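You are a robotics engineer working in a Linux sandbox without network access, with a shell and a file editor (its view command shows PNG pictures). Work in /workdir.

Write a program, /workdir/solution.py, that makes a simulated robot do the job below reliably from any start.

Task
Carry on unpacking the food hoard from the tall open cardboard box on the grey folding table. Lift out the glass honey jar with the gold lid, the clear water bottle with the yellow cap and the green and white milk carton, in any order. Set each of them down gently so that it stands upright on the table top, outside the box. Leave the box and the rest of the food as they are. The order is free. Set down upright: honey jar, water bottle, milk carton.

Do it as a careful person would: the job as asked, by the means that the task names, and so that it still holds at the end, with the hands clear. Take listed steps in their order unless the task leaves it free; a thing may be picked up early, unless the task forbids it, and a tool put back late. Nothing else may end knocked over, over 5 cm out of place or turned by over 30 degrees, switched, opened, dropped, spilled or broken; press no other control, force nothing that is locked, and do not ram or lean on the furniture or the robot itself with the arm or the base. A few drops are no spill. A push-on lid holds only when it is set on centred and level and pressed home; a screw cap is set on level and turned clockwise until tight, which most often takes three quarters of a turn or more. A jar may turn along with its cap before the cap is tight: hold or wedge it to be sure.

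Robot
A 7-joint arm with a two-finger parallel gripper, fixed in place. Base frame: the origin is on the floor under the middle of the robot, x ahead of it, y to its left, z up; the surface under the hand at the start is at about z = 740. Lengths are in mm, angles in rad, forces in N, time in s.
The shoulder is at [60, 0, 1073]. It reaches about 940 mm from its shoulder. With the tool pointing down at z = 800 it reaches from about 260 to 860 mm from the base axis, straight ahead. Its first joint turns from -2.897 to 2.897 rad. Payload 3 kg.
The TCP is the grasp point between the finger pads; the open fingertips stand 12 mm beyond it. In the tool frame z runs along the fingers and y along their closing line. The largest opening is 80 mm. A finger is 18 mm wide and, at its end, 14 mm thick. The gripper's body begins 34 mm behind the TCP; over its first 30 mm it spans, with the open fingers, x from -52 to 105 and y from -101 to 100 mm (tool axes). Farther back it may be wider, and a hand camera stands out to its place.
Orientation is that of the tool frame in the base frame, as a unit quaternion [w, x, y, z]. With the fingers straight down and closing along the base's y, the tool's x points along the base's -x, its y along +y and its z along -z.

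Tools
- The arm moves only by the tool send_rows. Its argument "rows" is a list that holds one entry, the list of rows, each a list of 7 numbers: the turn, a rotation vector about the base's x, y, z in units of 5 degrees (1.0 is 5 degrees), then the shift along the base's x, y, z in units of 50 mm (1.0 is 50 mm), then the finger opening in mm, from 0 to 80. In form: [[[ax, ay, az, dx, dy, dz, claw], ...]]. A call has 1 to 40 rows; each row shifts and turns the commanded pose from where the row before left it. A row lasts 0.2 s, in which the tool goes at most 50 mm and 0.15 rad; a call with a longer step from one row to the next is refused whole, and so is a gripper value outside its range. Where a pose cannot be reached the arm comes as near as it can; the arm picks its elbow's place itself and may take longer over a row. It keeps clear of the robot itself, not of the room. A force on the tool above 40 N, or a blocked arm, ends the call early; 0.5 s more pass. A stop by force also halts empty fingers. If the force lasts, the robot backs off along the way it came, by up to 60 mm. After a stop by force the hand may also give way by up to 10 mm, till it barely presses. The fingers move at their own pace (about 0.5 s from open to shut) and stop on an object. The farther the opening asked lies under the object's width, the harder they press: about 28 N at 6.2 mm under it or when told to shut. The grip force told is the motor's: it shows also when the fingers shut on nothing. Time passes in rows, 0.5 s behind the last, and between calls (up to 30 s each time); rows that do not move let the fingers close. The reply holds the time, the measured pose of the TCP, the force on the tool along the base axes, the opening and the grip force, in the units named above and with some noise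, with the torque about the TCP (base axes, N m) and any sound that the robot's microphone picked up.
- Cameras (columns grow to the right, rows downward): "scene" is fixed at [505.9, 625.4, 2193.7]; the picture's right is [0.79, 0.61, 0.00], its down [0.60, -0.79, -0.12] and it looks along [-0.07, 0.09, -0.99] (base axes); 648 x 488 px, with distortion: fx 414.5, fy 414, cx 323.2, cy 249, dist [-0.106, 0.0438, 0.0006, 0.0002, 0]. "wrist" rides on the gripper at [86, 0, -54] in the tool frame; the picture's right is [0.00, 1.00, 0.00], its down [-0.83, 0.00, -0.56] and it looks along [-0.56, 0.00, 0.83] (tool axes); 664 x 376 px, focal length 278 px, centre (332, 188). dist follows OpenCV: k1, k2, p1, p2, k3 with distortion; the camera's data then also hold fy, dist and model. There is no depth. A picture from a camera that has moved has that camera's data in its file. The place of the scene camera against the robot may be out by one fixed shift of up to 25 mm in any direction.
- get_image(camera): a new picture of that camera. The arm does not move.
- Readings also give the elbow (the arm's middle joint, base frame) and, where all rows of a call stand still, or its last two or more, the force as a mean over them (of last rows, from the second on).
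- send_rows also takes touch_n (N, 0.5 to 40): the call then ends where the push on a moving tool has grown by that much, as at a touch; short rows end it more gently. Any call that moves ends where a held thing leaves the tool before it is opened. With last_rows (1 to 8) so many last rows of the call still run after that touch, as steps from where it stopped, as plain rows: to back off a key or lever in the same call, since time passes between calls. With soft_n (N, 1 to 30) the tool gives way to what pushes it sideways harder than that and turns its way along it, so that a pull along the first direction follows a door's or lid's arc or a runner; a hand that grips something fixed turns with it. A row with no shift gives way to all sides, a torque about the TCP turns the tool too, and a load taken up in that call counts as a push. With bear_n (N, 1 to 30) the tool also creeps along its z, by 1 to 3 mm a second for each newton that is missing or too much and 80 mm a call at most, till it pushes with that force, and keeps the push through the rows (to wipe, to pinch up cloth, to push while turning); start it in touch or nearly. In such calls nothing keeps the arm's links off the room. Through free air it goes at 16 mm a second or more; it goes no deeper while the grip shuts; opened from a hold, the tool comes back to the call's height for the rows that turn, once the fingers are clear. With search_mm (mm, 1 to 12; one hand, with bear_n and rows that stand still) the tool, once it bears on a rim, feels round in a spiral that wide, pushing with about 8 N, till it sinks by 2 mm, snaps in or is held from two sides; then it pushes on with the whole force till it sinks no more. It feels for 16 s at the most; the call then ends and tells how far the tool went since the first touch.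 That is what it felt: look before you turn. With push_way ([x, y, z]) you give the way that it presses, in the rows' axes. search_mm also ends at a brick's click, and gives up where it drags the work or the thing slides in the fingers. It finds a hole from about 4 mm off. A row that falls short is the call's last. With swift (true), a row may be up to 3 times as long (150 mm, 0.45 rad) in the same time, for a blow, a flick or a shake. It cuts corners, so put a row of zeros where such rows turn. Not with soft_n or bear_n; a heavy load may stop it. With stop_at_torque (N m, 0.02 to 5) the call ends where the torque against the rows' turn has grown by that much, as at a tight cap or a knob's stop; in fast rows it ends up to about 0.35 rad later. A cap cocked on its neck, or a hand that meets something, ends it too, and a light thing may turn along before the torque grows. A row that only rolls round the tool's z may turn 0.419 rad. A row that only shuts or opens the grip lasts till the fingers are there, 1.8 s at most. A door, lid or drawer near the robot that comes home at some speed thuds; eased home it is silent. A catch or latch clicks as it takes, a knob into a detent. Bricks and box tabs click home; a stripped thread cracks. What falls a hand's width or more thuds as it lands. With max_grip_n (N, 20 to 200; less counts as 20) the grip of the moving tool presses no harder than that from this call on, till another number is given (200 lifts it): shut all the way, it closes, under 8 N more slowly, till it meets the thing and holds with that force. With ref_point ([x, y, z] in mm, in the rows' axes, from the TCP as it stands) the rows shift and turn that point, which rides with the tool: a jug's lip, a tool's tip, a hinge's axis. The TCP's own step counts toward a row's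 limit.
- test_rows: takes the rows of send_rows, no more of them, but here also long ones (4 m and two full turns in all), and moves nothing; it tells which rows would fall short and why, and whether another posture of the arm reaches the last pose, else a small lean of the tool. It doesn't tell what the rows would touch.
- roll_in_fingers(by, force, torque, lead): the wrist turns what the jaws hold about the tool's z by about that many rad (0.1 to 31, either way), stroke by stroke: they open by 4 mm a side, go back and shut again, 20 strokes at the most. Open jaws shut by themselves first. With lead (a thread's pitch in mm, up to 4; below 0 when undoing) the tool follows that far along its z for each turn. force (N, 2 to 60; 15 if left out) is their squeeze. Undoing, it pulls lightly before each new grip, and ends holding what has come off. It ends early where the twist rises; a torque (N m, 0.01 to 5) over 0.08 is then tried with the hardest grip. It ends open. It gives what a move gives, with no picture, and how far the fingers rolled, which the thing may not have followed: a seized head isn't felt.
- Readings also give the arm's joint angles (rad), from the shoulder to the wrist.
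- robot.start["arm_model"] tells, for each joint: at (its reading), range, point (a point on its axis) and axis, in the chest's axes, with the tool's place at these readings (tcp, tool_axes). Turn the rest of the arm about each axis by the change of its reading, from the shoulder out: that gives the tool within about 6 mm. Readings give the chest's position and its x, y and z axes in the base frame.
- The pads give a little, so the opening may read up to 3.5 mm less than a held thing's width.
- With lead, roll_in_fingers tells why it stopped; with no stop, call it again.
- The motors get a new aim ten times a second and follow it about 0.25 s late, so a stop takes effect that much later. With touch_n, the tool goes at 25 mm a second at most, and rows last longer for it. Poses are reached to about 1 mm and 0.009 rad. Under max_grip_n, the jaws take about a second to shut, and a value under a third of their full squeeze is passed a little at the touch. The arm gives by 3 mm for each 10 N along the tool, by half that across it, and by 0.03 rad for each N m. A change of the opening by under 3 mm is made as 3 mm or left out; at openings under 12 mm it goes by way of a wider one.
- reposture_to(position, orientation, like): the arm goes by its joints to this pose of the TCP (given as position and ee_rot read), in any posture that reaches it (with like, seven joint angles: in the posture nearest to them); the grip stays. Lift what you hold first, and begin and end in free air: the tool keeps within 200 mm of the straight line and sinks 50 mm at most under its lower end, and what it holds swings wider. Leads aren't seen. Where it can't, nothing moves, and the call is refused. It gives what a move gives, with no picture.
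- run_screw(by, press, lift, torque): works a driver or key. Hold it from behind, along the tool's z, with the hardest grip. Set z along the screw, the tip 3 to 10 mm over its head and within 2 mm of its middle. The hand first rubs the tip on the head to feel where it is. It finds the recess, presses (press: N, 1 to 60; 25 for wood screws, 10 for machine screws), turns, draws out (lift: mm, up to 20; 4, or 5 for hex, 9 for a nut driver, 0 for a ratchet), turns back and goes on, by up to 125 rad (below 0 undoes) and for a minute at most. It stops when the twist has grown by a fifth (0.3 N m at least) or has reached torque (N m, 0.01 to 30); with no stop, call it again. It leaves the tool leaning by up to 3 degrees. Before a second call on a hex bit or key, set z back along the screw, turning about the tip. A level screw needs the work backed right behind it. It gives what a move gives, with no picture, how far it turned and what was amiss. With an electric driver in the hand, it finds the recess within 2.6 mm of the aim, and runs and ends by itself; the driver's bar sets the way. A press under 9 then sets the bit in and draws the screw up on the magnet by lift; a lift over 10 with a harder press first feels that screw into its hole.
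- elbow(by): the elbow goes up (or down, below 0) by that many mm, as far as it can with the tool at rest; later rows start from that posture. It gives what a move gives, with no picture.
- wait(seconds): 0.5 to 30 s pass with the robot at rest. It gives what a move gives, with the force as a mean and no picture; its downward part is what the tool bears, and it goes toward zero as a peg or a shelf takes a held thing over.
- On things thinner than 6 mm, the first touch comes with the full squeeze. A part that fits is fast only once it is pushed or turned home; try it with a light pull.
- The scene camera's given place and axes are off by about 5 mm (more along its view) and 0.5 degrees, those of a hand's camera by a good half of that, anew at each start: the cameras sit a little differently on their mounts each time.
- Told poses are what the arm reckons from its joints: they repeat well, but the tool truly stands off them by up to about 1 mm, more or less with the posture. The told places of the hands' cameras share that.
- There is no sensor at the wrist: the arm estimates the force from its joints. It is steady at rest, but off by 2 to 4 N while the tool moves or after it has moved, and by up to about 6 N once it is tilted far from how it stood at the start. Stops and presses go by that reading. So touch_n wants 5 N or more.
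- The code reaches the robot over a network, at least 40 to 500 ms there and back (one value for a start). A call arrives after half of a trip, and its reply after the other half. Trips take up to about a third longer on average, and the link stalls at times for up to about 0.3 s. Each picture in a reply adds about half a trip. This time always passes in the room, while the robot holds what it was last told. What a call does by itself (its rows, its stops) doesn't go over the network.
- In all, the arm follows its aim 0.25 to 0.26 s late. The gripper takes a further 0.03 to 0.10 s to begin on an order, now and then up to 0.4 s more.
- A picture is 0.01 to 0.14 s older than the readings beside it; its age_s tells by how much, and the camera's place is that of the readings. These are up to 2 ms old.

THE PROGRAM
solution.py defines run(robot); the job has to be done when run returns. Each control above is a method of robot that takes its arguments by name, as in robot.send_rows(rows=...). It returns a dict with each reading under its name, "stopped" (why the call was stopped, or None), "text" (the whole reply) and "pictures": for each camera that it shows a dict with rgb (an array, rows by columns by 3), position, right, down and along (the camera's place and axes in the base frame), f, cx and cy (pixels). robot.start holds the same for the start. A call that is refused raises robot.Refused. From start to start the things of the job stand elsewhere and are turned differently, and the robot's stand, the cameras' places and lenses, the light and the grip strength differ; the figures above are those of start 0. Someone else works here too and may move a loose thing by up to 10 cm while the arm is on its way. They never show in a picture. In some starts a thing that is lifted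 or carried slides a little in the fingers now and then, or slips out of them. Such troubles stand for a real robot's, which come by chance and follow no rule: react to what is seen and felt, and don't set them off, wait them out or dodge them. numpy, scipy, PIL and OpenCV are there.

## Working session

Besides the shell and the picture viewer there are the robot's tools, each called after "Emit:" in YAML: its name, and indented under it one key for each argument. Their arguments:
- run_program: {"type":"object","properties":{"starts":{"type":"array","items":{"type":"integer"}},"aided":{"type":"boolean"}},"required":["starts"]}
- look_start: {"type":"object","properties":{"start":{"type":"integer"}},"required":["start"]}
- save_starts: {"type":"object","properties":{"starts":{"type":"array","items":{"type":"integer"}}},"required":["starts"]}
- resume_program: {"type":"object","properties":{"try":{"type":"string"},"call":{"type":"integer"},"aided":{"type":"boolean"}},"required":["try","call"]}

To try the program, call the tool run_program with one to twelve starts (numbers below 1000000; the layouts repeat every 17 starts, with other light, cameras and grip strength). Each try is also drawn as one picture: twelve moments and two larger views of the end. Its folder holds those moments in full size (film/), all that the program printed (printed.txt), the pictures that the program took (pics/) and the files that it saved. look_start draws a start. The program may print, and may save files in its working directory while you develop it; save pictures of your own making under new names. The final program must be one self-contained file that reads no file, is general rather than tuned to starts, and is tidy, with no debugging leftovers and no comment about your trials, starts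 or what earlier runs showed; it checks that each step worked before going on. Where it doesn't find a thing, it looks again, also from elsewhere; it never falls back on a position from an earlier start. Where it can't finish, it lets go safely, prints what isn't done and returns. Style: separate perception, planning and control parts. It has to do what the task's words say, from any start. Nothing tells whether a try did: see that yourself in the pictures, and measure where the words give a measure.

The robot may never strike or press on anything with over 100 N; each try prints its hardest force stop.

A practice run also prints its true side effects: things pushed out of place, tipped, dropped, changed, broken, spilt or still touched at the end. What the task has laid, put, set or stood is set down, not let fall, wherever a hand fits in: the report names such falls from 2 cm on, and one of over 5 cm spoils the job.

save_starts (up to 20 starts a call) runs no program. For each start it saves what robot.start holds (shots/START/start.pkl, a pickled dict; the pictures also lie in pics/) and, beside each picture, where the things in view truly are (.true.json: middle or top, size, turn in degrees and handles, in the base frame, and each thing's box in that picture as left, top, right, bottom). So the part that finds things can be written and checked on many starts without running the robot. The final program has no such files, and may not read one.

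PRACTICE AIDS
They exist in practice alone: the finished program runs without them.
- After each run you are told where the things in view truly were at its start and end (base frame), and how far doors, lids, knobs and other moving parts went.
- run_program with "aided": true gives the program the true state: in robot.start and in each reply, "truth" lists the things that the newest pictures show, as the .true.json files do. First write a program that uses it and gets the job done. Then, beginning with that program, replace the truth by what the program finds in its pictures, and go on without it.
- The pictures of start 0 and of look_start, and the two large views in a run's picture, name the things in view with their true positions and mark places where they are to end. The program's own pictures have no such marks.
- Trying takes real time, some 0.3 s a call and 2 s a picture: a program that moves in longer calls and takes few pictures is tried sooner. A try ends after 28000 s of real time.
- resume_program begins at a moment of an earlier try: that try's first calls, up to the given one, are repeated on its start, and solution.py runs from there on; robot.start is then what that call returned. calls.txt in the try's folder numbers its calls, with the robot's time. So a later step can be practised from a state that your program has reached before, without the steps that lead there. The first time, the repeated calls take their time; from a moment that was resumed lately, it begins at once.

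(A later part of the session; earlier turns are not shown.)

```bash
cd /workdir; sed -n 1085,1575p solution.py
```

```text
# Control
# ======================================================================================

class Hand:
    """Moves the gripper along poses and keeps the last reading."""

    ROW_TURN, ROW_SHIFT, ROW_TIME, MOST_ROWS = np.radians(5.0), 50.0, 0.2, 40
    MOST_MISS = 8.0      # a move that ends farther than this from its goal has fallen short
    LIGHT_SQUEEZE = 2.4  # an opening this far under a thing's width bears it, but lets it turn
    SWEEP = 330.0        # a turn by one rad takes as long as a shift by this much

    def __init__(self, robot, arm):
        self.robot, self.arm = robot, arm
        self.reading = robot.start
        self.claw = FULL_OPENING
        self._aim, self._aim_turn = self.position, self.rotation

    @property
    def position(self):
        return np.array(self.reading["position"], float)

    @property
    def rotation(self):
        w, x, y, z = self.reading["ee_rot"]
        return Rotation.from_quat([x, y, z, w])

    @property
    def opening(self):
        return self.reading["opening"]

    @property
    def is_holding(self):
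        return self.claw == 0 and self.opening > 12.0

    @property
    def pose(self):
        """The commanded pose, with the heading counted the way the last joint is wound."""
        x, y, z = self._aim_turn.as_matrix().T
        wound = self.arm.bearing(self._aim) - np.pi - self.reading["joint angles"][6]
        heading = wound + wrap(np.arctan2(y[0], -y[1]) - wound)
        return np.array([*self._aim, heading, np.arctan2(x[2], -z[2])])

    def _rows(self, poses):
        """The rows that lead from the commanded pose through the poses."""
        turns = Rotation.concatenate([self._aim_turn, Rotation.from_matrix(tool_axes(poses))])
        shifts = np.diff(np.vstack([self._aim, poses[:, :3]]), axis=0)
        steps = (turns[1:] * turns[:-1].inv()).as_rotvec()
        claws = np.full(len(poses), self.claw)
        return np.column_stack([steps / self.ROW_TURN, shifts / self.ROW_SHIFT, claws]).tolist()

    def _timed(self, waypoints, speed):
        """One pose a row along the waypoints, easing in and out."""
        points = np.array([self.pose, *waypoints])
        legs = np.diff(points, axis=0)
        lengths = np.maximum(np.linalg.norm(legs[:, :3], axis=1), self.SWEEP * np.linalg.norm(legs[:, 3:], axis=1))
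        marks = np.concatenate([[0.0], np.cumsum(lengths + 1e-6)])
        count = int(np.ceil(marks[-1] / (speed * self.ROW_TIME))) + 2
        pace = np.minimum(np.minimum(np.arange(1, count + 1), np.arange(count, 0, -1)), 3.0 if count > 4 else 1.0)
        along = marks[-1] * np.cumsum(pace) / pace.sum()
        return np.column_stack([np.interp(along, marks, column) for column in points.T])

    def _level(self):
        """Levels the closing line, should a stop have left it aslant."""
        level = Rotation.from_matrix(tool_axes(self.pose))
        turn = (level * self._aim_turn.inv()).as_rotvec() / self.ROW_TURN
        if np.linalg.norm(turn) > 0.25:
            count = min(int(np.linalg.norm(turn)) + 2, self.MOST_ROWS)
            self.reading = self.robot.send_rows(rows=[[[*(turn / count).tolist(), 0, 0, 0, self.claw]] * count])
            self._aim_turn = level

    def move(self, *waypoints, speed=200.0, touch=None):
        """Goes through the waypoints; returns why it stopped early, or None."""
        poses = self._timed(waypoints, speed)
        options = {"touch_n": touch} if touch else {}
        while len(poses):
            self._level()
            part, poses = poses[:self.MOST_ROWS], poses[self.MOST_ROWS:]
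            self.reading = self.robot.send_rows(rows=[self._rows(part)], **options)
            stopped, misses = self.reading["stopped"], np.linalg.norm(part[:, :3] - self.position, axis=1)
            if not stopped and misses[-1] < self.MOST_MISS:
                self._aim, self._aim_turn = part[-1, :3], Rotation.from_matrix(tool_axes(part[-1]))
                self._follow_reading()
                continue
            self._aim, self._aim_turn = self.position, self.rotation
            has_only_slid = stopped and "left the tool" in stopped and self.is_holding
            if not has_only_slid:
                return stopped or "the arm fell short"
            poses = self._timed([*part[min(np.argmin(misses) + 1, len(part) - 1):], *poses], speed)
        return None

    def can_follow(self, waypoints):
        """Whether the arm would get through the waypoints without meeting its limits or the robot's body."""
        return "would fall short" not in self.robot.test_rows(rows=[self._rows(np.array(waypoints))])

    def repose(self, pose):
        """Goes to a pose by the joints, ending with the elbow straight up; returns whether it got there."""
        orientation = np.roll(Rotation.from_matrix(tool_axes(pose)).as_quat(), 1)
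        try:
            self.reading = self.robot.reposture_to(position=pose[:3].tolist(), orientation=orientation.tolist(),
                                                   like=self.arm.joints(pose).tolist())
        except self.robot.Refused:
            return False
        self._aim, self._aim_turn = self.position, self.rotation
        return not self.reading["stopped"]

    def _follow_reading(self):
        """Lets the reckoned aim drift toward the readings, so that errors do not add up."""
        self._aim = self._aim + 0.4 * (self.position - self._aim)
        self._aim_turn = Rotation.from_rotvec(0.4 * (self.rotation * self._aim_turn.inv()).as_rotvec()) * self._aim_turn

    def _work_fingers(self, openings):
        """Commands one opening a row, with the hand at rest."""
        self.claw = openings[-1]
        self.reading = self.robot.send_rows(rows=[[[0, 0, 0, 0, 0, 0, opening] for opening in openings]])

    def shut(self):
        self._work_fingers([0.0] * 3)

    def slacken(self):
        """Eases the grip for a moment, so that the held thing swings plumb."""
        self._work_fingers([self.opening - self.LIGHT_SQUEEZE] * 10)
        self.shut()

    def release(self, opening):
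        """Opens by small steps with pauses, so that a held thing settles between the fingers."""
        slacks = (4.0, 7.5, 11.0, 17.0, 28.0) if self.is_holding else ()
        steps = [min(self.opening + slack, opening) for slack in slacks] + [opening]
        self._work_fingers([step for step in steps for _ in range(4)])

    def picture(self, camera):
        return self.robot.get_image(camera=camera)["pictures"][camera]


# ======================================================================================
# The job: looking round, and moving the things one by one
# ======================================================================================

@dataclass(frozen=True)
class Scene:
    """What one survey has shown."""
    box: Box
    table: TableMap
    things: list         # the things of the job that are in sight, in the box or on the table
    clutter: list

    def others(self, thing):
        return [other for other in self.things if other.kind is not thing.kind] + self.clutter


class Surveyor:
    """Takes the cameras round and tells where the box, the things and the free table are."""

    HIGH, LOW = TABLE_Z + 640.0, TABLE_Z + 540.0      # heights of the hand's camera
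    CLEAR_Z = TABLE_Z + 450.0                         # the empty hand is above everything from here on
    LEAST_MATCH = 0.45

    def __init__(self, hand):
        self.hand, self.camera, self.viewpoints = hand, WristCamera(), ViewPlanner(hand.arm)
        self.box, self.table = None, None
        self.room_views, self.table_spots = [], []
        self.found = {}          # for each kind, the thing as the newest survey shows it
        self.last_known = {}     # for each kind, the thing as it was last seen or held
        self.fell_from = {}      # for each kind that has slipped out of the fingers, the thing as it stood before

    def view(self):
        """A view of the hand's camera from where it is."""
        sight = (self.hand.picture("wrist"), self.hand.position, self.hand.rotation, self.hand.opening)
        if self.hand.claw == FULL_OPENING:
            self.camera.calibrate(*sight)
        return self.camera.view(*sight)

    def _swing_by_joints(self, goal):
        return all(self.hand.repose(pose) for pose in self.viewpoints.swing(self.hand.pose, goal, 1.0))

    def _leave_post(self):
        """Takes the arm away from the post: straight forward, or over its top if the forearm lies behind it."""
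        hand = self.hand
        way = self.viewpoints.away_from_post(hand.pose)
        if hand.can_follow(way):
            hand.move(*way)
        else:
            for pose in self.viewpoints.over_the_post():
                hand.repose(pose)

    def _go_to(self, goal):
        """Takes the open hand up and round to a pose, by the joints where that can be done."""
        hand = self.hand
        if hand.pose[2] < self.CLEAR_Z - 10.0 or hand.claw != FULL_OPENING:
            hand.claw = FULL_OPENING
            hand.move(hand.arm.above(hand.pose, self.CLEAR_Z)[0] if hand.pose[2] < self.CLEAR_Z else hand.pose)
        if self.viewpoints.is_near_post(hand.pose) or not self._swing_by_joints(goal):
            self._leave_post()
            if not self._swing_by_joints(goal):
                hand.move(*self.viewpoints.swing(hand.pose, goal, 0.15))

    def _look(self, spot, height):
        self._go_to(self.viewpoints.pose_over(spot, height))
        return self.view()

    def _nearest_first(self, spots):
        bearings = [self.hand.arm.bearing(spot) for spot in spots]
        here = self.hand.arm.bearing(self.hand.position)
        order = np.argsort(bearings)
        return [spots[index] for index in (order if len(spots) == 0 or here < np.mean(bearings) else order[::-1])]

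    def _box_guesses(self):
        """Rough places of the box: the last one, then from the room's camera, then from a sweep of the hand."""
        if self.box is not None:
            yield self.box
        arm = self.hand.arm
        bearing = arm.bearing(self.hand.position)
        for turn in (0.0, 0.9, -0.9, 1.8, -1.8):
            if turn:
                spot = arm.shoulder + 600.0 * heading_vector(np.clip(bearing + turn, *arm.BEARINGS))
                view = self._look(spot, self.HIGH)
                box, match = match_box(view, Grid(view.position, 450.0, 8.0))
                if match > self.LEAST_MATCH:
                    yield box
            self.room_views.append(View(self.hand.picture("scene")))
            box, match = match_box(self.room_views[-1], Grid(arm.shoulder, 1100.0, 12.0))
            if match > self.LEAST_MATCH:
                yield box

    def _box_views(self, box, across=0.0):
        """Close views from over both ends of the box."""
        spots = [box.point(across, along) for along in (-90.0, 90.0)]
        return [self._look(spot, self.LOW) for spot in self._nearest_first(spots)]

    def _survey_box(self):
        """Finds the box; returns views into it, or None."""
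        for guess in self._box_guesses():
            overview = self._look(guess.point(50.0, 0.0), self.HIGH)
            rough, match = match_box(overview, Grid(guess.centre, 400.0, 8.0))
            if match > self.LEAST_MATCH:
                views = [overview, *self._box_views(rough)]
                box = refine_box(rough, views)
                if box is not None:
                    self.box = box
                    return views
        return None

    def _table_views(self, spots, height):
        views = [self._look(spot, height) for spot in self._nearest_first(spots)]
        for view in views:
            view.hide(self.box.corners(0.0))
        return views

    def _survey_table(self):
        """Views of all the table within reach; the first time, chooses where to take them from."""
        if self.table_spots:
            return self._table_views(self.table_spots, self.HIGH)
        self.room_views.append(View(self.hand.picture("scene")))
        self.table_spots = self.viewpoints.table_spots(TableMap(self.room_views))
        views = self._table_views(self.table_spots, self.HIGH)
        side_spot = self.viewpoints.side_spot(find_lamp(views + self.room_views[:1]), self.box)
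        if side_spot is not None:
            self.table_spots.append(side_spot)
            views += self._table_views([side_spot], self.HIGH)
        return views

    def _unclaimed(self, kind, views):
        """The views without the things already found whose tops could be taken for this one's."""
        alike = [thing for thing in self.found.values() if thing.kind.is_round == kind.is_round]
        return [view.without(alike) for view in views]

    def _in_place(self, kind, views):
        """The thing, if it stands on the table where it was last had."""
        last = self.last_known.get(kind)
        return None if last is None or last.lies or self.box.holds(last.top) else fit_standing(last, views, 0.7)

    def _in_box(self, kind, views):
        """The thing, if it is in the box; a round one that has fallen and is far off its seat leans."""
        tops = self.box.centre[2] + np.arange(-30.0, 70.0, 8.0)
        thing = find_thing(kind, self._unclaimed(kind, views), Grid(self.box.centre, 200.0, 3.0), tops)
        if thing is None or not self.box.holds(thing.top):
            return None
        to_seat = (self.fell_from.get(kind, thing).top - thing.top)[:2]
        if kind.is_round and np.linalg.norm(to_seat) > kind.radius:
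            return replace(thing, yaw=np.arctan2(to_seat[1], to_seat[0]), leans=True)
        return thing

    def _in_box_from_aside(self, kind):
        return self._in_box(kind, self._box_views(self.box, -50.0) + self._box_views(self.box, 50.0))

    def _on_table(self, kind, views, grid):
        """The thing, if it stands or lies on the table within a grid."""
        views = self._unclaimed(kind, views)
        thing = find_thing(kind, views, grid, [TABLE_Z + kind.height])
        return (thing and fit_standing(thing, views, LEAST_SUPPORT)) or find_lying(kind, views, grid)

    def _astray(self, kind, views):
        """Seeks a thing all over the table, and looks from close by there and where it was last had."""
        for guess in (self._on_table(kind, views, Grid(self.box.centre, 900.0, 5.0)), self.last_known.get(kind)):
            if guess is not None and not self.box.holds(guess.top):
                middle = guess.corners(0.0).mean(0)
                aside = 50.0 * heading_vector(self.hand.arm.bearing(middle) + np.pi / 2)
                close_views = self._table_views([middle - aside, middle + aside], self.LOW)
                thing = self._on_table(kind, close_views, Grid(middle, 330.0, 3.0))
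                if thing is not None:
                    return thing
        return None

    def _find_things(self, table_views, box_views):
        """Seeks each thing where it is expected, then elsewhere on the table, then in the box from other sides."""
        self.found = {}
        for search in (lambda kind: self._in_place(kind, table_views),
                       lambda kind: self._in_box(kind, box_views),
                       lambda kind: self._astray(kind, table_views),
                       self._in_box_from_aside):
            for kind in KINDS:
                thing = self.found.get(kind) or search(kind)
                if thing is not None:
                    self.found[kind] = self.last_known[kind] = thing
        return [self.found[kind] for kind in KINDS if kind in self.found]

    def survey(self):
        """The scene as it is now, or None if the box is not found."""
        if self.box is None and self._survey_box() is None:
            return None
        table_views = self._survey_table()
        box_views = self._survey_box()
        if box_views is None:
            return None
        things = self._find_things(table_views, box_views)
        self.table = TableMap(table_views, [thing for thing in things if not self.box.holds(thing.top)], self.table)
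        return Scene(self.box, self.table, things, find_lamp(table_views + self.room_views[:1]))

    def still_there(self, thing):
        """Whether the hand's camera, from where it is, sees an upright thing in its place."""
        seen, support = FINDERS[thing.kind].refine(thing, [self.view()], (4.0, 2.0, 1.5), z_stiffness=0.7)
        return support > 0.3 and np.linalg.norm(seen.top - thing.top) < 6.0


class Unpacker:
    """Looks, plans and moves one thing, round by round, until all stand on the table."""

    MOST_ROUNDS, MOST_EASINGS, MOST_MISSES = 14, 3, 4
    GRIP_TOUCH, TABLE_TOUCH, LIFT_TOUCH = 6.0, 7.0, 16.0
    MOST_SLIDE = 32.0    # a touch this far above the table is no longer the table

    def __init__(self, robot):
        arm = ArmModel(robot.start)
        self.hand = Hand(robot, arm)
        self.surveyor, self.planner = Surveyor(self.hand), TransferPlanner(arm)
        self.easings = 0
        self.set_down = set()    # kinds that the hand has stood on the table; one that fell there does not count
        self.done = set()        # those of them that were then seen upright
        self.misses = Counter()  # for each kind, the tries that came to nothing

    def unpack(self):
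        idle_rounds = 0
        for rounds_left in range(self.MOST_ROUNDS, -1, -1):
            scene = self.surveyor.survey()
            transfer = None if scene is None else self._next_transfer(scene)
            idle_rounds = idle_rounds + 1 if transfer is None else 0
            if len(self.done) == len(KINDS) or idle_rounds == 2 or rounds_left == 0:
                return
            if transfer is not None:
                self._handle(transfer, scene)

    def _next_transfer(self, scene):
        """Notes what is done; returns the transfer to make next, or None."""
        upright = {thing.kind for thing in scene.things if not (thing.lies or scene.box.holds(thing.top))}
        self.done = self.set_down & upright
        settled = self.done | {kind for kind in KINDS if self.misses[kind] >= self.MOST_MISSES}
        waiting = [thing for thing in scene.things if thing.kind not in settled]
        fixed = [thing for thing in scene.things if thing.kind in settled] + scene.clutter
        if not waiting:
            return None
        steps = self.planner.sequence(waiting, scene.box, fixed, scene.table, self.easings < self.MOST_EASINGS)
        return steps[0] if steps else None

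    def _handle(self, transfer, scene):
        """Makes a transfer, or only the easing that comes before it; ends with the fingers open and clear."""
        planned, shift = transfer.easing or (transfer.grasp, None)
        grasp, kind = self._take(planned, scene.box), planned.thing.kind
        if grasp is None:
            print(f"The {kind.name} was not gripped; looking again.")
            self.misses[kind] += 1
        elif shift is not None:
            self.easings += 1
            self._ease(grasp, shift)
        elif self._lift(grasp, transfer.route[0]) and self._deliver(grasp, transfer, scene):
            self.set_down.add(kind)
        elif self.hand.is_holding:
            print(f"The {kind.name} did not get to its place; putting it back.")
            self.misses[kind] += 1
            self.hand.move(at_height(grasp.pose, self.hand.pose[2]), speed=100)
            self._lower(grasp.pose)
        else:
            print(f"The {kind.name} slipped out of the fingers; looking for it.")
            self.surveyor.fell_from.setdefault(kind, grasp.thing)
            self.surveyor.last_known[kind] = grasp.carried_to(self.hand.pose)
        self._let_go(planned.opening if scene.box.holds(self.hand.position) else FULL_OPENING)

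    def _take(self, grasp, box):
        """Comes down on the thing and shuts the fingers; returns the grasp as it came out, or None."""
        hand = self.hand
        hand.claw = grasp.opening
        if hand.move(*self.planner.grasping.approach(grasp.pose, box)):
            return None
        if not (grasp.thing.is_askew or self.surveyor.still_there(grasp.thing)):
            return None
        if hand.move(shifted(grasp.pose, 48.0 * UP), speed=100):
            return None
        if hand.move(grasp.pose, speed=14, touch=self.GRIP_TOUCH):
            hand.move(shifted(hand.pose, 1.0 * UP))
        kind = grasp.thing.kind
        if hand.position[2] - grasp.pose[2] + grasp.shortfall > kind.grip_depths[0] - kind.grip_depths[1] + 2.0:
            return None
        hand.shut()
        return replace(grasp, pose=hand.pose) if -14.0 < hand.opening - kind.grip_width < 1.0 else None

    def _ease(self, grasp, shift):
        """Sets the thing a little off the wall, so that a finger fits in beside it."""
        raised = shifted(grasp.pose, 6.0 * UP)
        if not self.hand.move(raised, speed=20, touch=self.LIFT_TOUCH):
            self.hand.move(shifted(raised, shift), speed=15, touch=self.GRIP_TOUCH)
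        self.hand.move(at_height(self.hand.pose, grasp.pose[2]), speed=10, touch=self.TABLE_TOUCH)

    def _lift(self, grasp, lifted):
        """Takes the thing straight up, at first feeling whether it is free; returns whether it hangs there."""
        hand = self.hand
        stopped = (hand.move(shifted(grasp.pose, 12.0 * UP), speed=25, touch=self.LIFT_TOUCH)
                   or hand.move(lifted, speed=50 if grasp.thing.lies else 100))
        if not stopped and hand.is_holding and grasp.thing.is_askew:
            hand.slacken()
        return not stopped and hand.is_holding

    def _deliver(self, grasp, transfer, scene):
        """Carries the lifted thing to its place, or to another one if that is not free, and lowers it."""
        start, others = transfer.route[0], scene.others(grasp.thing)

        def transfers():
            yield transfer
            places, gaps = self.planner.places(grasp, start, scene.box, scene.table)
            apart = np.linalg.norm(places[:, :2] - transfer.place[:2], axis=1) > self.planner.ELSEWHERE
            yield from self.planner.transfers(grasp, start, places[apart], gaps[apart], scene.box, others)

        for option in itertools.islice(transfers(), 3):
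            place = at_height(option.place, TABLE_Z + grasp.hang)
            stopped = self.hand.move(*option.route[1:], speed=150)
            if not stopped and self._lower(place) and self.hand.position[2] - place[2] < self.MOST_SLIDE:
                self.surveyor.last_known[grasp.thing.kind] = grasp.carried_to(place)
                return True
            if not self.hand.is_holding:
                return False
            height = option.route[1][2]
            self.hand.move(self.hand.arm.above(self.hand.pose, height)[0], option.route[1], start, speed=120)
        return False

    def _lower(self, pose):
        """Lowers the held thing until something bears it; returns whether that came about."""
        hand = self.hand
        for _ in range(5):
            before = hand.position[2]
            hand.move(shifted(pose, -15.0 * UP), speed=12, touch=self.TABLE_TOUCH)
            if not hand.is_holding:
                return False
            if hand.position[2] < pose[2] + 4.0 or hand.position[2] > before - 1.5:
                return True
        return False

    def _let_go(self, opening):
        """Opens the fingers and takes them up off the thing."""
        self.hand.release(opening)
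        self.hand.move(shifted(self.hand.pose, HOVER * UP), speed=100)

    def free_hand(self):
        """Sets down what the hand may still hold."""
        if self.hand.is_holding:
            self._lower(at_height(self.hand.pose, TABLE_Z + 70.0))
            self._let_go(FULL_OPENING)

    def report(self):
        """Says what is done and what is not."""
        missing = [kind.name for kind in KINDS if kind not in self.done]
        if missing:
            print("Not done: not seen upright on the table: " + ", ".join(missing) + ".")
        else:
            print("Done: the honey jar, the water bottle and the milk carton stand on the table.")


def run(robot):
    unpacker = Unpacker(robot)
    for step in (unpacker.unpack, unpacker.free_hand):
        try:
            step()
        except robot.Refused as refusal:
            print(f"The robot refused a move: {refusal}")
    unpacker.report()
```

Emit:
run_program:
  starts: [408,409,410,411,412,413,414,415,416,417,418,419]
  aided: false

```text
start 408: the program ran to its end; ended at 273 s after 136 calls; force stops 0; side effects: none; picture: runs/041_start408/film.png
truly, at the start (base frame, mm): honey jar middle [519.0, 479.0, 1011.0], turned -135.0 degrees; folding table top [555.0, 774.0, 740.0], turned -135.0 degrees; water bottle middle [616.0, 410.0, 960.0], turned -135.0 degrees; long life milk carton middle [636.0, 333.0, 955.0], turned -135.0 degrees; tuck flap middle [408.0, 278.0, 1047.0], turned to 3.0 degrees (shut 0.0, open 90.0); cardboard box lid middle [464.0, 325.0, 1029.0], turned to 180.1 degrees (shut 0.0, open 180.0); lid middle [519.0, 479.0, 1056.0], turned -135.0 degrees; lid middle [616.0, 410.0, 1063.0], turned -135.0 degrees; lid middle [636.0, 333.0, 1054.0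], turned -135.0 degrees; can of kidney beans middle [522.0, 484.0, 908.0], turned -25.0 degrees; locking tab middle [631.0, 481.0, 1001.0], turned to -0.0 degrees (shut 0.0, open 90.0); locking tongue middle [639.0, 489.0, 1017.0], turned to -6.0 degrees (shut 0.0, open 60.0); tall cardboard box middle [568.0, 422.0, 885.0], turned -135.0 degrees; trail meal pouch middle [555.0, 434.0, 838.0], turned -135.0 degrees
truly, at the end (base frame, mm): honey jar middle [259.0, 700.0, 788.0], turned -135.0 degrees; folding table top [555.0, 774.0, 740.0], turned -135.0 degrees; water bottle middle [408.0, 722.0, 846.0], turned -145.0 degrees; long life milk carton middle [100.0, 679.0, 841.0], turned -138.0 degrees; cardboard box lid middle [464.0, 325.0, 1028.0], turned to 180.3 degrees (shut 0.0, open 180.0); locking tongue middle [639.0, 489.0, 1017.0], turned to -6.0 degrees (shut 0.0, open 60.0); tuck flap middle [408.0, 278.0, 1047.0], turned to 3.0 degrees (shut 0.0, open 90.0); locking tab middle [631.0, 481.0, 1001.0], turned to -0.0 degrees (shut 0.0, open 90.0); can of kidney beans middle [522.0, 484.0, 908.0], turned -25.0 degrees; tall cardboard box middle [568.0, 422.0, 885.0], turned -135.0 degrees; lid middle [408.0, 722.0, 950.0], turned -145.0 degrees; trail meal pouch middle [555.0, 434.0, 838.0], turned -135.0 degrees; can of tomatoes middle [616.0, 410.0, 798.0], turned -135.0 degrees; can of tomatoes middle [636.0, 333.0, 798.0], turned -135.0 degrees
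truly, parts that move: tuck flap turns from 0 (shut) to 90 (open) degrees: 3 at the start, 3 to 3 on the way, 3 at the end; cardboard box lid turns from 0 (shut) to 180 (open) degrees: 180.1 at the start, 180.1 to 180.3 on the way, 180.3 at the end; locking tab turns from 0 (shut) to 90 (open) degrees: -0 at the start, -0 to -0 on the way, -0 at the end; locking tongue turns from 0 (shut) to 60 (open) degrees: -6 at the start, -6 to -6 on the way, -6 at the end
Done: the honey jar, the water bottle and the milk carton stand on the table.

start 409: the program ran to its end; ended at 281 s after 150 calls; force stops 0; side effects: none; picture: runs/041_start409/film.png
truly, at the start (base frame, mm): honey jar middle [642.0, 589.0, 1011.0], turned -135.0 degrees; folding table top [590.0, 739.0, 740.0], turned -135.0 degrees; water bottle middle [739.0, 520.0, 960.0], turned -135.0 degrees; long life milk carton middle [759.0, 443.0, 955.0], turned -135.0 degrees; tuck flap middle [531.0, 388.0, 1047.0], turned to 3.0 degrees (shut 0.0, open 90.0); cardboard box lid middle [587.0, 435.0, 1029.0], turned to 180.1 degrees (shut 0.0, open 180.0)
truly, at the end (base frame, mm): honey jar middle [402.0, 745.0, 788.0], turned -115.0 degrees; folding table top [590.0, 739.0, 740.0], turned -135.0 degrees; water bottle middle [282.0, 697.0, 846.0], turned -101.0 degrees; long life milk carton middle [299.0, 481.0, 841.0], turned -117.0 degrees; cardboard box lid middle [587.0, 435.0, 1028.0], turned to 180.4 degrees (shut 0.0, open 180.0); tuck flap middle [531.0, 388.0, 1046.0], turned to 3.0 degrees (shut 0.0, open 90.0); locking tongue middle [762.0, 600.0, 1017.0], turned to -6.0 degrees (shut 0.0, open 60.0); locking tab middle [754.0, 591.0, 1001.0], turned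 to -0.1 degrees (shut 0.0, open 90.0); can of kidney beans middle [646.0, 594.0, 908.0], turned -25.0 degrees; tall cardboard box middle [692.0, 532.0, 885.0], turned -135.0 degrees; trail meal pouch middle [679.0, 545.0, 838.0], turned -135.0 degrees; lid middle [299.0, 481.0, 941.0], turned -117.0 degrees; can of kidney beans middle [646.0, 594.0, 798.0], turned -95.0 degrees; lid middle [282.0, 697.0, 950.0], turned -101.0 degrees; can of tomatoes middle [739.0, 520.0, 798.0], turned -135.0 degrees; lid middle [402.0, 745.0, 832.0], turned -115.0 degrees
truly, parts that move: tuck flap turns from 0 (shut) to 90 (open) degrees: 3 at the start, 3 to 3 on the way, 3 at the end; cardboard box lid turns from 0 (shut) to 180 (open) degrees: 180.1 at the start, 180.1 to 180.4 on the way, 180.4 at the end; locking tongue turns from 0 (shut) to 60 (open) degrees: -6 at the start, -6 to -6 on the way, -6 at the end; locking tab turns from 0 (shut) to 90 (open) degrees: -0 at the start, -0.1 to -0 on the way, -0.1 at the end
The milk carton slipped out of the fingers; looking for it.
Done: the honey jar, the water bottle and the milk carton stand on the table.

start 410: the program ran to its end; ended at 252 s after 136 calls; force stops 0; side effects: none; picture: runs/041_start410/film.png
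truly, at the start (base frame, mm): honey jar middle [-12.0, 737.0, 1011.0], turned -90.0 degrees; folding table top [-155.0, 890.0, 740.0], turned -90.0 degrees; water bottle middle [105.0, 757.0, 960.0], turned -90.0 degrees; long life milk carton middle [174.0, 717.0, 955.0], turned -90.0 degrees; tuck flap middle [51.0, 517.0, 1047.0], turned to 3.0 degrees (shut 0.0, open 90.0); cardboard box lid middle [58.0, 590.0, 1029.0], turned to 180.1 degrees (shut 0.0, open 180.0)
truly, at the end (base frame, mm): honey jar middle [-381.0, 620.0, 788.0], turned -90.0 degrees; folding table top [-155.0, 890.0, 740.0], turned -90.0 degrees; water bottle middle [-261.0, 461.0, 846.0], turned -53.0 degrees; long life milk carton middle [-397.0, 438.0, 841.0], turned 136.0 degrees; cardboard box lid middle [58.0, 590.0, 1028.0], turned to 180.3 degrees (shut 0.0, open 180.0); locking tongue middle [65.0, 830.0, 1017.0], turned to -6.0 degrees (shut 0.0, open 60.0); locking tab middle [65.0, 818.0, 1001.0], turned to -0.0 degrees (shut 0.0, open 90.0); tuck flap middle [51.0, 517.0, 1047.0], turned to 3.0 degrees (shut 0.0, open 90.0); can of kidney beans middle [-13.0, 743.0, 908.0], turned 20.0 degrees; tall cardboard box middle [63.0, 732.0, 885.0], turned -90.0 degrees; trail meal pouch middle [45.0, 732.0, 838.0], turned -90.0 degrees; can of tomatoes middle [174.0, 717.0, 798.0], turned -90.0 degrees; can of tomatoes middle [105.0, 757.0, 798.0], turned -90.0 degrees; can of kidney beans middle [-13.0, 744.0, 798.0], turned -50.0 degrees
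truly, parts that move: tuck flap turns from 0 (shut) to 90 (open) degrees: 3 at the start, 3 to 3 on the way, 3 at the end; cardboard box lid turns from 0 (shut) to 180 (open) degrees: 180.1 at the start, 180.1 to 180.3 on the way, 180.3 at the end; locking tongue turns from 0 (shut) to 60 (open) degrees: -6 at the start, -6 to -6 on the way, -6 at the end; locking tab turns from 0 (shut) to 90 (open) degrees: -0 at the start, -0 to -0 on the way, -0 at the end
Done: the honey jar, the water bottle and the milk carton stand on the table.

start 411: the program ran to its end; ended at 301 s after 140 calls; force stops 0; side effects: none; picture: runs/041_start411/film.png
truly, at the start (base frame, mm): honey jar middle [225.0, -812.0, 1011.0], turned 0.0 degrees; folding table top [160.0, -955.0, 740.0], turned 0.0 degrees; water bottle middle [205.0, -695.0, 960.0], turned 0.0 degrees; long life milk carton middle [245.0, -627.0, 955.0], turned 0.0 degrees; lid middle [205.0, -695.0, 1063.0], turned 0.0 degrees; lid middle [245.0, -627.0, 1054.0], turned 0.0 degrees; locking tongue middle [132.0, -735.0, 1017.0], turned to -6.0 degrees (shut 0.0, open 60.0); locking tab middle [144.0, -735.0, 1001.0], turned to -0.0 degrees (shut 0.0, open 90.0)
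truly, at the end (base frame, mm): honey jar middle [0.0, -659.0, 788.0], turned -19.0 degrees; folding table top [160.0, -955.0, 740.0], turned 0.0 degrees; water bottle middle [-321.0, -720.0, 846.0], turned -39.0 degrees; long life milk carton middle [-1.0, -780.0, 841.0], turned -5.0 degrees; locking tongue middle [132.0, -735.0, 1017.0], turned to -6.0 degrees (shut 0.0, open 60.0); locking tab middle [144.0, -735.0, 1001.0], turned to -0.1 degrees (shut 0.0, open 90.0); cardboard box lid middle [372.0, -742.0, 1028.0], turned to 180.6 degrees (shut 0.0, open 180.0); tuck flap middle [445.0, -749.0, 1046.0], turned to 3.0 degrees (shut 0.0, open 90.0); can of kidney beans middle [219.0, -814.0, 908.0], turned 110.0 degrees; tall cardboard box middle [230.0, -737.0, 885.0], turned 0.0 degrees; lid middle [-1.0, -780.0, 941.0], turned -5.0 degrees; trail meal pouch middle [230.0, -755.0, 838.0], turned 0.0 degrees; can of kidney beans middle [218.0, -814.0, 798.0], turned 40.0 degrees; can of tomatoes middle [204.0, -696.0, 798.0], turned 0.0 degrees; can of tomatoes middle [244.0, -627.0, 798.0], turned 0.0 degrees; lid middle [0.0, -659.0, 832.0], turned -19.0 degrees
truly, parts that move: locking tongue turns from 0 (shut) to 60 (open) degrees: -6 at the start, -6 to -6 on the way, -6 at the end; locking tab turns from 0 (shut) to 90 (open) degrees: -0 at the start, -0.1 to -0 on the way, -0.1 at the end; cardboard box lid turns from 0 (shut) to 180 (open) degrees: 180.1 at the start, 180.1 to 180.6 on the way, 180.6 at the end; tuck flap turns from 0 (shut) to 90 (open) degrees: 3 at the start, 3 to 3 on the way, 3 at the end; lamp shade turns from -50 (shut) to 40 (open) degrees: 0 at the start, 0 to 0 on the way, 0 at the end; lamp gooseneck turns from -70 (shut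) to 70 (open) degrees: -0 at the start, -0 to -0 on the way, -0 at the end
Done: the honey jar, the water bottle and the milk carton stand on the table.

start 412: the program ran to its end; ended at 220 s after 115 calls; force stops 0; side effects: none; picture: runs/041_start412/film.png
truly, at the start (base frame, mm): honey jar middle [406.0, 592.0, 1011.0], turned -135.0 degrees; folding table top [555.0, 774.0, 740.0], turned -135.0 degrees; water bottle middle [503.0, 523.0, 960.0], turned -135.0 degrees; long life milk carton middle [523.0, 446.0, 955.0], turned -135.0 degrees; tuck flap middle [295.0, 391.0, 1047.0], turned to 3.0 degrees (shut 0.0, open 90.0); cardboard box lid middle [351.0, 438.0, 1029.0], turned to 180.1 degrees (shut 0.0, open 180.0); lid middle [523.0, 446.0, 1054.0], turned -135.0 degrees; lid middle [503.0, 523.0, 1063.0], turned -135.0 degrees; lid middle [406.0, 592.0, 1056.0], turned -135.0 degrees
truly, at the end (base frame, mm): honey jar middle [79.0, 679.0, 788.0], turned -122.0 degrees; folding table top [555.0, 774.0, 740.0], turned -135.0 degrees; water bottle middle [80.0, 499.0, 846.0], turned -142.0 degrees; long life milk carton middle [218.0, 759.0, 841.0], turned -146.0 degrees; cardboard box lid middle [351.0, 438.0, 1028.0], turned to 180.3 degrees (shut 0.0, open 180.0); locking tongue middle [526.0, 602.0, 1017.0], turned to -6.0 degrees (shut 0.0, open 60.0); locking tab middle [518.0, 594.0, 1001.0], turned to -0.0 degrees (shut 0.0, open 90.0); tuck flap middle [295.0, 391.0, 1047.0], turned to 3.0 degrees (shut 0.0, open 90.0); can of kidney beans middle [409.0, 597.0, 908.0], turned -25.0 degrees; tall cardboard box middle [455.0, 535.0, 885.0], turned -135.0 degrees; trail meal pouch middle [442.0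, 548.0, 838.0], turned -135.0 degrees; can of tomatoes middle [523.0, 446.0, 798.0], turned -135.0 degrees; can of tomatoes middle [503.0, 523.0, 798.0], turned -135.0 degrees; can of kidney beans middle [410.0, 597.0, 798.0], turned -95.0 degrees
truly, parts that move: tuck flap turns from 0 (shut) to 90 (open) degrees: 3 at the start, 3 to 3 on the way, 3 at the end; cardboard box lid turns from 0 (shut) to 180 (open) degrees: 180.1 at the start, 180.1 to 180.3 on the way, 180.3 at the end; locking tongue turns from 0 (shut) to 60 (open) degrees: -6 at the start, -6 to -6 on the way, -6 at the end; locking tab turns from 0 (shut) to 90 (open) degrees: -0 at the start, -0 to -0 on the way, -0 at the end
Done: the honey jar, the water bottle and the milk carton stand on the table.

start 413: the program ran to its end; ended at 235 s after 115 calls; force stops 0; side effects: none; picture: runs/041_start413/film.png
truly, at the start (base frame, mm): honey jar middle [411.0, 587.0, 1011.0], turned -135.0 degrees; folding table top [590.0, 739.0, 740.0], turned -135.0 degrees; water bottle middle [508.0, 518.0, 960.0], turned -135.0 degrees; long life milk carton middle [528.0, 441.0, 955.0], turned -135.0 degrees; tuck flap middle [300.0, 386.0, 1047.0], turned to 3.0 degrees (shut 0.0, open 90.0); cardboard box lid middle [356.0, 433.0, 1029.0], turned to 180.1 degrees (shut 0.0, open 180.0); lid middle [528.0, 441.0, 1054.0], turned -135.0 degrees
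truly, at the end (base frame, mm): honey jar middle [41.0, 541.0, 788.0], turned -147.0 degrees; folding table top [590.0, 739.0, 740.0], turned -135.0 degrees; water bottle middle [240.0, 761.0, 846.0], turned -108.0 degrees; long life milk carton middle [140.0, 661.0, 841.0], turned -97.0 degrees; cardboard box lid middle [356.0, 433.0, 1028.0], turned to 180.3 degrees (shut 0.0, open 180.0); locking tongue middle [531.0, 597.0, 1017.0], turned to -6.0 degrees (shut 0.0, open 60.0); locking tab middle [523.0, 589.0, 1001.0], turned to -0.0 degrees (shut 0.0, open 90.0); tuck flap middle [300.0, 386.0, 1047.0], turned to 3.0 degrees (shut 0.0, open 90.0); can of kidney beans middle [414.0, 592.0, 908.0], turned -25.0 degrees; tall cardboard box middle [460.0, 530.0, 885.0], turned -135.0 degrees; trail meal pouch middle [447.0, 543.0, 838.0], turned -135.0 degrees; can of tomatoes middle [528.0, 441.0, 798.0], turned -135.0 degrees; can of tomatoes middle [508.0, 518.0, 798.0], turned -135.0 degrees; can of kidney beans middle [415.0, 592.0, 798.0], turned -95.0 degrees
truly, parts that move: tuck flap turns from 0 (shut) to 90 (open) degrees: 3 at the start, 3 to 3 on the way, 3 at the end; cardboard box lid turns from 0 (shut) to 180 (open) degrees: 180.1 at the start, 180.1 to 180.3 on the way, 180.3 at the end; locking tongue turns from 0 (shut) to 60 (open) degrees: -6 at the start, -6 to -6 on the way, -6 at the end; locking tab turns from 0 (shut) to 90 (open) degrees: -0 at the start, -0 to -0 on the way, -0 at the end
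Done: the honey jar, the water bottle and the milk carton stand on the table.

start 414: the program ran to its end; ended at 311 s after 149 calls; force stops 0; side effects: none; picture: runs/041_start414/film.png
truly, at the start (base frame, mm): honey jar middle [613.0, 631.0, 1011.0], turned -135.0 degrees; folding table top [555.0, 774.0, 740.0], turned -135.0 degrees; water bottle middle [710.0, 562.0, 960.0], turned -135.0 degrees; long life milk carton middle [730.0, 485.0, 955.0], turned -135.0 degrees; tuck flap middle [502.0, 430.0, 1047.0], turned to 3.0 degrees (shut 0.0, open 90.0); cardboard box lid middle [558.0, 477.0, 1029.0], turned to 180.1 degrees (shut 0.0, open 180.0); lid middle [613.0, 631.0, 1056.0], turned -135.0 degrees
truly, at the end (base frame, mm): honey jar middle [323.0, 707.0, 788.0], turned -109.0 degrees; folding table top [555.0, 774.0, 740.0], turned -135.0 degrees; water bottle middle [197.0, 721.0, 846.0], turned -97.0 degrees; long life milk carton middle [379.0, 361.0, 841.0], turned -132.0 degrees; cardboard box lid middle [558.0, 477.0, 1028.0], turned to 180.5 degrees (shut 0.0, open 180.0); tuck flap middle [502.0, 430.0, 1046.0], turned to 3.0 degrees (shut 0.0, open 90.0); locking tongue middle [733.0, 641.0, 1017.0], turned to -6.0 degrees (shut 0.0, open 60.0); locking tab middle [725.0, 633.0, 1001.0], turned to -0.1 degrees (shut 0.0, open 90.0); can of kidney beans middle [616.0, 637.0, 908.0], turned -25.0 degrees; tall cardboard box middle [662.0, 574.0, 885.0], turned -135.0 degrees; trail meal pouch middle [650.0, 587.0, 838.0], turned -135.0 degrees; can of tomatoes middle [710.0, 562.0, 798.0], turned -135.0 degrees; lid middle [323.0, 707.0, 832.0], turned -109.0 degrees; can of tomatoes middle [730.0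, 485.0, 798.0], turned -135.0 degrees
truly, parts that move: tuck flap turns from 0 (shut) to 90 (open) degrees: 3 at the start, 3 to 3 on the way, 3 at the end; cardboard box lid turns from 0 (shut) to 180 (open) degrees: 180.1 at the start, 180.1 to 180.5 on the way, 180.5 at the end; locking tongue turns from 0 (shut) to 60 (open) degrees: -6 at the start, -6 to -6 on the way, -6 at the end; locking tab turns from 0 (shut) to 90 (open) degrees: -0 at the start, -0.1 to -0 on the way, -0.1 at the end
The honey jar slipped out of the fingers; looking for it.
Done: the honey jar, the water bottle and the milk carton stand on the table.

start 415: the program ran to its end; ended at 217 s after 105 calls; force stops 0; side effects: none; picture: runs/041_start415/film.png
truly, at the start (base frame, mm): honey jar middle [471.0, 598.0, 1011.0], turned -135.0 degrees; folding table top [590.0, 810.0, 740.0], turned -135.0 degrees; water bottle middle [568.0, 529.0, 960.0], turned -135.0 degrees; long life milk carton middle [588.0, 452.0, 955.0], turned -135.0 degrees; tuck flap middle [360.0, 397.0, 1047.0], turned to 3.0 degrees (shut 0.0, open 90.0)
truly, at the end (base frame, mm): honey jar middle [160.0, 740.0, 788.0], turned -124.0 degrees; folding table top [590.0, 810.0, 740.0], turned -135.0 degrees; water bottle middle [38.0, 642.0, 846.0], turned -90.0 degrees; long life milk carton middle [301.0, 759.0, 841.0], turned -153.0 degrees; cardboard box lid middle [416.0, 444.0, 1028.0], turned to 180.3 degrees (shut 0.0, open 180.0); locking tongue middle [591.0, 608.0, 1017.0], turned to -6.0 degrees (shut 0.0, open 60.0); locking tab middle [582.0, 600.0, 1001.0], turned to -0.0 degrees (shut 0.0, open 90.0); tuck flap middle [360.0, 397.0, 1047.0],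 turned to 3.0 degrees (shut 0.0, open 90.0); can of kidney beans middle [474.0, 603.0, 908.0], turned -25.0 degrees; tall cardboard box middle [520.0, 540.0, 885.0], turned -135.0 degrees; trail meal pouch middle [507.0, 553.0, 838.0], turned -135.0 degrees; can of tomatoes middle [588.0, 452.0, 798.0], turned -135.0 degrees; can of tomatoes middle [568.0, 529.0, 798.0], turned -135.0 degrees; can of kidney beans middle [475.0, 603.0, 798.0], turned -95.0 degrees
truly, parts that move: tuck flap turns from 0 (shut) to 90 (open) degrees: 3 at the start, 3 to 3 on the way, 3 at the end; cardboard box lid turns from 0 (shut) to 180 (open) degrees: 180.1 at the start, 180.1 to 180.3 on the way, 180.3 at the end; locking tongue turns from 0 (shut) to 60 (open) degrees: -6 at the start, -6 to -6 on the way, -6 at the end; locking tab turns from 0 (shut) to 90 (open) degrees: -0 at the start, -0 to -0 on the way, -0 at the end
Done: the honey jar, the water bottle and the milk carton stand on the table.

start 416: the program ran to its end; ended at 243 s after 115 calls; force stops 0; side effects: none; picture: runs/041_start416/film.png
truly, at the start (base frame, mm): honey jar middle [438.0, 560.0, 1011.0], turned -135.0 degrees; folding table top [555.0, 774.0, 740.0], turned -135.0 degrees; water bottle middle [535.0, 491.0, 960.0], turned -135.0 degrees; long life milk carton middle [555.0, 414.0, 955.0], turned -135.0 degrees; tuck flap middle [327.0, 359.0, 1047.0], turned to 3.0 degrees (shut 0.0, open 90.0); cardboard box lid middle [383.0, 406.0, 1029.0], turned to 180.1 degrees (shut 0.0, open 180.0); lid middle [555.0, 414.0, 1054.0], turned -135.0 degrees; lid middle [535.0, 491.0, 1063.0], turned -135.0 degrees
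truly, at the end (base frame, mm): honey jar middle [141.0, 742.0, 788.0], turned -123.0 degrees; folding table top [555.0, 774.0, 740.0], turned -135.0 degrees; water bottle middle [264.0, 741.0, 846.0], turned -153.0 degrees; long life milk carton middle [60.0, 580.0, 841.0], turned -135.0 degrees; cardboard box lid middle [383.0, 406.0, 1028.0], turned to 180.3 degrees (shut 0.0, open 180.0); locking tongue middle [558.0, 571.0, 1017.0], turned to -6.0 degrees (shut 0.0, open 60.0); locking tab middle [549.0, 562.0, 1001.0], turned to -0.0 degrees (shut 0.0, open 90.0); tuck flap middle [326.0, 359.0, 1047.0], turned to 3.0 degrees (shut 0.0, open 90.0); can of kidney beans middle [441.0, 565.0, 908.0], turned -25.0 degrees; tall cardboard box middle [487.0, 503.0, 885.0], turned -135.0 degrees; trail meal pouch middle [474.0, 516.0, 838.0], turned -135.0 degrees; can of tomatoes middle [555.0, 414.0, 798.0], turned -135.0 degrees; can of tomatoes middle [535.0, 491.0, 798.0], turned -135.0 degrees; can of kidney beans middle [442.0, 565.0, 798.0], turned -95.0 degrees
truly, parts that move: tuck flap turns from 0 (shut) to 90 (open) degrees: 3 at the start, 3 to 3 on the way, 3 at the end; cardboard box lid turns from 0 (shut) to 180 (open) degrees: 180.1 at the start, 180.1 to 180.3 on the way, 180.3 at the end; locking tongue turns from 0 (shut) to 60 (open) degrees: -6 at the start, -6 to -6 on the way, -6 at the end; locking tab turns from 0 (shut) to 90 (open) degrees: -0 at the start, -0 to -0 on the way, -0 at the end
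Done: the honey jar, the water bottle and the milk carton stand on the table.

start 417: the program ran to its end; ended at 267 s after 130 calls; force stops 0; side effects: none; picture: runs/041_start417/film.png
truly, at the start (base frame, mm): honey jar middle [576.0, 523.0, 1011.0], turned -135.0 degrees; folding table top [590.0, 739.0, 740.0], turned -135.0 degrees; water bottle middle [672.0, 454.0, 960.0], turned -135.0 degrees; long life milk carton middle [693.0, 377.0, 955.0], turned -135.0 degrees; tuck flap middle [464.0, 322.0, 1047.0], turned to 3.0 degrees (shut 0.0, open 90.0); cardboard box lid middle [521.0, 369.0, 1029.0], turned to 180.1 degrees (shut 0.0, open 180.0); lid middle [693.0, 377.0, 1054.0], turned -135.0 degrees
truly, at the end (base frame, mm): honey jar middle [220.0, 720.0, 788.0], turned -148.0 degrees; folding table top [590.0, 739.0, 740.0], turned -135.0 degrees; water bottle middle [380.0, 679.0, 846.0], turned -108.0 degrees; long life milk carton middle [220.0, 540.0, 841.0], turned -107.0 degrees; cardboard box lid middle [521.0, 369.0, 1028.0], turned to 180.4 degrees (shut 0.0, open 180.0); tuck flap middle [464.0, 322.0, 1047.0], turned to 3.0 degrees (shut 0.0, open 90.0); locking tongue middle [696.0, 533.0, 1017.0], turned to -6.0 degrees (shut 0.0, open 60.0); locking tab middle [687.0, 525.0, 1001.0], turned to -0.0 degrees (shut 0.0, open 90.0); can of kidney beans middle [579.0, 527.0, 908.0], turned -25.0 degrees; lid middle [380.0, 679.0, 950.0], turned -108.0 degrees; tall cardboard box middle [625.0, 465.0, 885.0], turned -135.0 degrees; trail meal pouch middle [612.0, 478.0, 838.0], turned -135.0 degrees; lid middle [220.0, 540.0, 941.0], turned -107.0 degrees; can of tomatoes middle [672.0, 454.0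, 798.0], turned -135.0 degrees; can of tomatoes middle [693.0, 377.0, 798.0], turned -135.0 degrees
truly, parts that move: tuck flap turns from 0 (shut) to 90 (open) degrees: 3 at the start, 3 to 3 on the way, 3 at the end; cardboard box lid turns from 0 (shut) to 180 (open) degrees: 180.1 at the start, 180.1 to 180.4 on the way, 180.4 at the end; locking tongue turns from 0 (shut) to 60 (open) degrees: -6 at the start, -6 to -6 on the way, -6 at the end; locking tab turns from 0 (shut) to 90 (open) degrees: -0 at the start, -0 to -0 on the way, -0 at the end
Done: the honey jar, the water bottle and the milk carton stand on the table.

start 418: the program ran to its end; ended at 240 s after 119 calls; force stops 0; side effects: none; picture: runs/041_start418/film.png
truly, at the start (base frame, mm): honey jar middle [655.0, 90.0, 1011.0], turned 180.0 degrees; folding table top [890.0, 155.0, 740.0], turned -180.0 degrees; water bottle middle [675.0, -27.0, 960.0], turned 180.0 degrees; long life milk carton middle [635.0, -95.0, 955.0], turned -180.0 degrees; tuck flap middle [435.0, 27.0, 1047.0], turned to 3.0 degrees (shut 0.0, open 90.0); cardboard box lid middle [508.0, 20.0, 1029.0], turned to 180.1 degrees (shut 0.0, open 180.0); lid middle [635.0, -95.0, 1054.0], turned -180.0 degrees; lid middle [675.0, -27.0, 1063.0], turned 180.0 degrees; lid middle [655.0, 90.0, 1056.0], turned -180.0 degrees
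truly, at the end (base frame, mm): honey jar middle [681.0, 399.0, 788.0], turned -171.0 degrees; folding table top [890.0, 155.0, 740.0], turned -180.0 degrees; water bottle middle [779.0, 300.0, 846.0], turned -154.0 degrees; long life milk carton middle [499.0, 400.0, 841.0], turned 177.0 degrees; lid middle [499.0, 400.0, 941.0], turned 177.0 degrees; tuck flap middle [435.0, 27.0, 1047.0], turned to 3.0 degrees (shut 0.0, open 90.0); cardboard box lid middle [508.0, 20.0, 1028.0], turned to 180.3 degrees (shut 0.0, open 180.0); lid middle [779.0, 300.0, 950.0], turned -154.0 degrees; lid middle [681.0, 399.0, 832.0], turned -171.0 degrees
truly, parts that move: tuck flap turns from 0 (shut) to 90 (open) degrees: 3 at the start, 3 to 3 on the way, 3 at the end; cardboard box lid turns from 0 (shut) to 180 (open) degrees: 180.1 at the start, 180.1 to 180.3 on the way, 180.3 at the end; locking tongue turns from 0 (shut) to 60 (open) degrees: -6 at the start, -6 to -6 on the way, -6 at the end; locking tab turns from 0 (shut) to 90 (open) degrees: -0 at the start, -0 to -0 on the way, -0 at the end
Done: the honey jar, the water bottle and the milk carton stand on the table.

start 419: the program ran to its end; ended at 275 s after 126 calls; force stops 0; side effects: none; picture: runs/041_start419/film.png
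truly, at the start (base frame, mm): honey jar middle [494.0, 511.0, 1011.0], turned -135.0 degrees; folding table top [590.0, 810.0, 740.0], turned -135.0 degrees; water bottle middle [590.0, 443.0, 960.0], turned -135.0 degrees; long life milk carton middle [611.0, 366.0, 955.0], turned -135.0 degrees; tuck flap middle [382.0, 311.0, 1047.0], turned to 3.0 degrees (shut 0.0, open 90.0); cardboard box lid middle [439.0, 357.0, 1029.0], turned to 180.1 degrees (shut 0.0, open 180.0); lid middle [611.0, 366.0, 1054.0], turned -135.0 degrees; lid middle [590.0, 443.0, 1063.0], turned -135.0 degrees; lid middle [494.0, 511.0, 1056.0], turned -135.0 degrees
truly, at the end (base frame, mm): honey jar middle [219.0, 720.0, 788.0], turned -137.0 degrees; folding table top [590.0, 810.0, 740.0], turned -135.0 degrees; water bottle middle [107.0, 704.0, 846.0], turned -135.0 degrees; long life milk carton middle [359.0, 719.0, 841.0], turned -112.0 degrees; cardboard box lid middle [439.0, 357.0, 1028.0], turned to 180.3 degrees (shut 0.0, open 180.0); locking tongue middle [614.0, 522.0, 1017.0], turned to -6.0 degrees (shut 0.0, open 60.0); tuck flap middle [382.0, 311.0, 1047.0], turned to 3.0 degrees (shut 0.0, open 90.0); locking tab middle [605.0, 513.0, 1001.0], turned to -0.0 degrees (shut 0.0, open 90.0); can of kidney beans middle [497.0, 516.0, 908.0], turned -25.0 degrees; tall cardboard box middle [543.0, 454.0, 885.0], turned -135.0 degrees; lid middle [359.0, 719.0, 941.0], turned -112.0 degrees; trail meal pouch middle [530.0, 467.0, 838.0], turned -135.0 degrees; can of kidney beans middle [497.0, 517.0, 798.0], turned -95.0 degrees; can of tomatoes middle [590.0, 443.0, 798.0], turned -135.0 degrees; can of tomatoes middle [611.0, 366.0, 798.0], turned -135.0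 degrees
truly, parts that move: tuck flap turns from 0 (shut) to 90 (open) degrees: 3 at the start, 3 to 3 on the way, 3 at the end; cardboard box lid turns from 0 (shut) to 180 (open) degrees: 180.1 at the start, 180.1 to 180.3 on the way, 180.3 at the end; locking tongue turns from 0 (shut) to 60 (open) degrees: -6 at the start, -6 to -6 on the way, -6 at the end; locking tab turns from 0 (shut) to 90 (open) degrees: -0 at the start, -0 to -0 on the way, -0 at the end
Done: the honey jar, the water bottle and the milk carton stand on the table.
```

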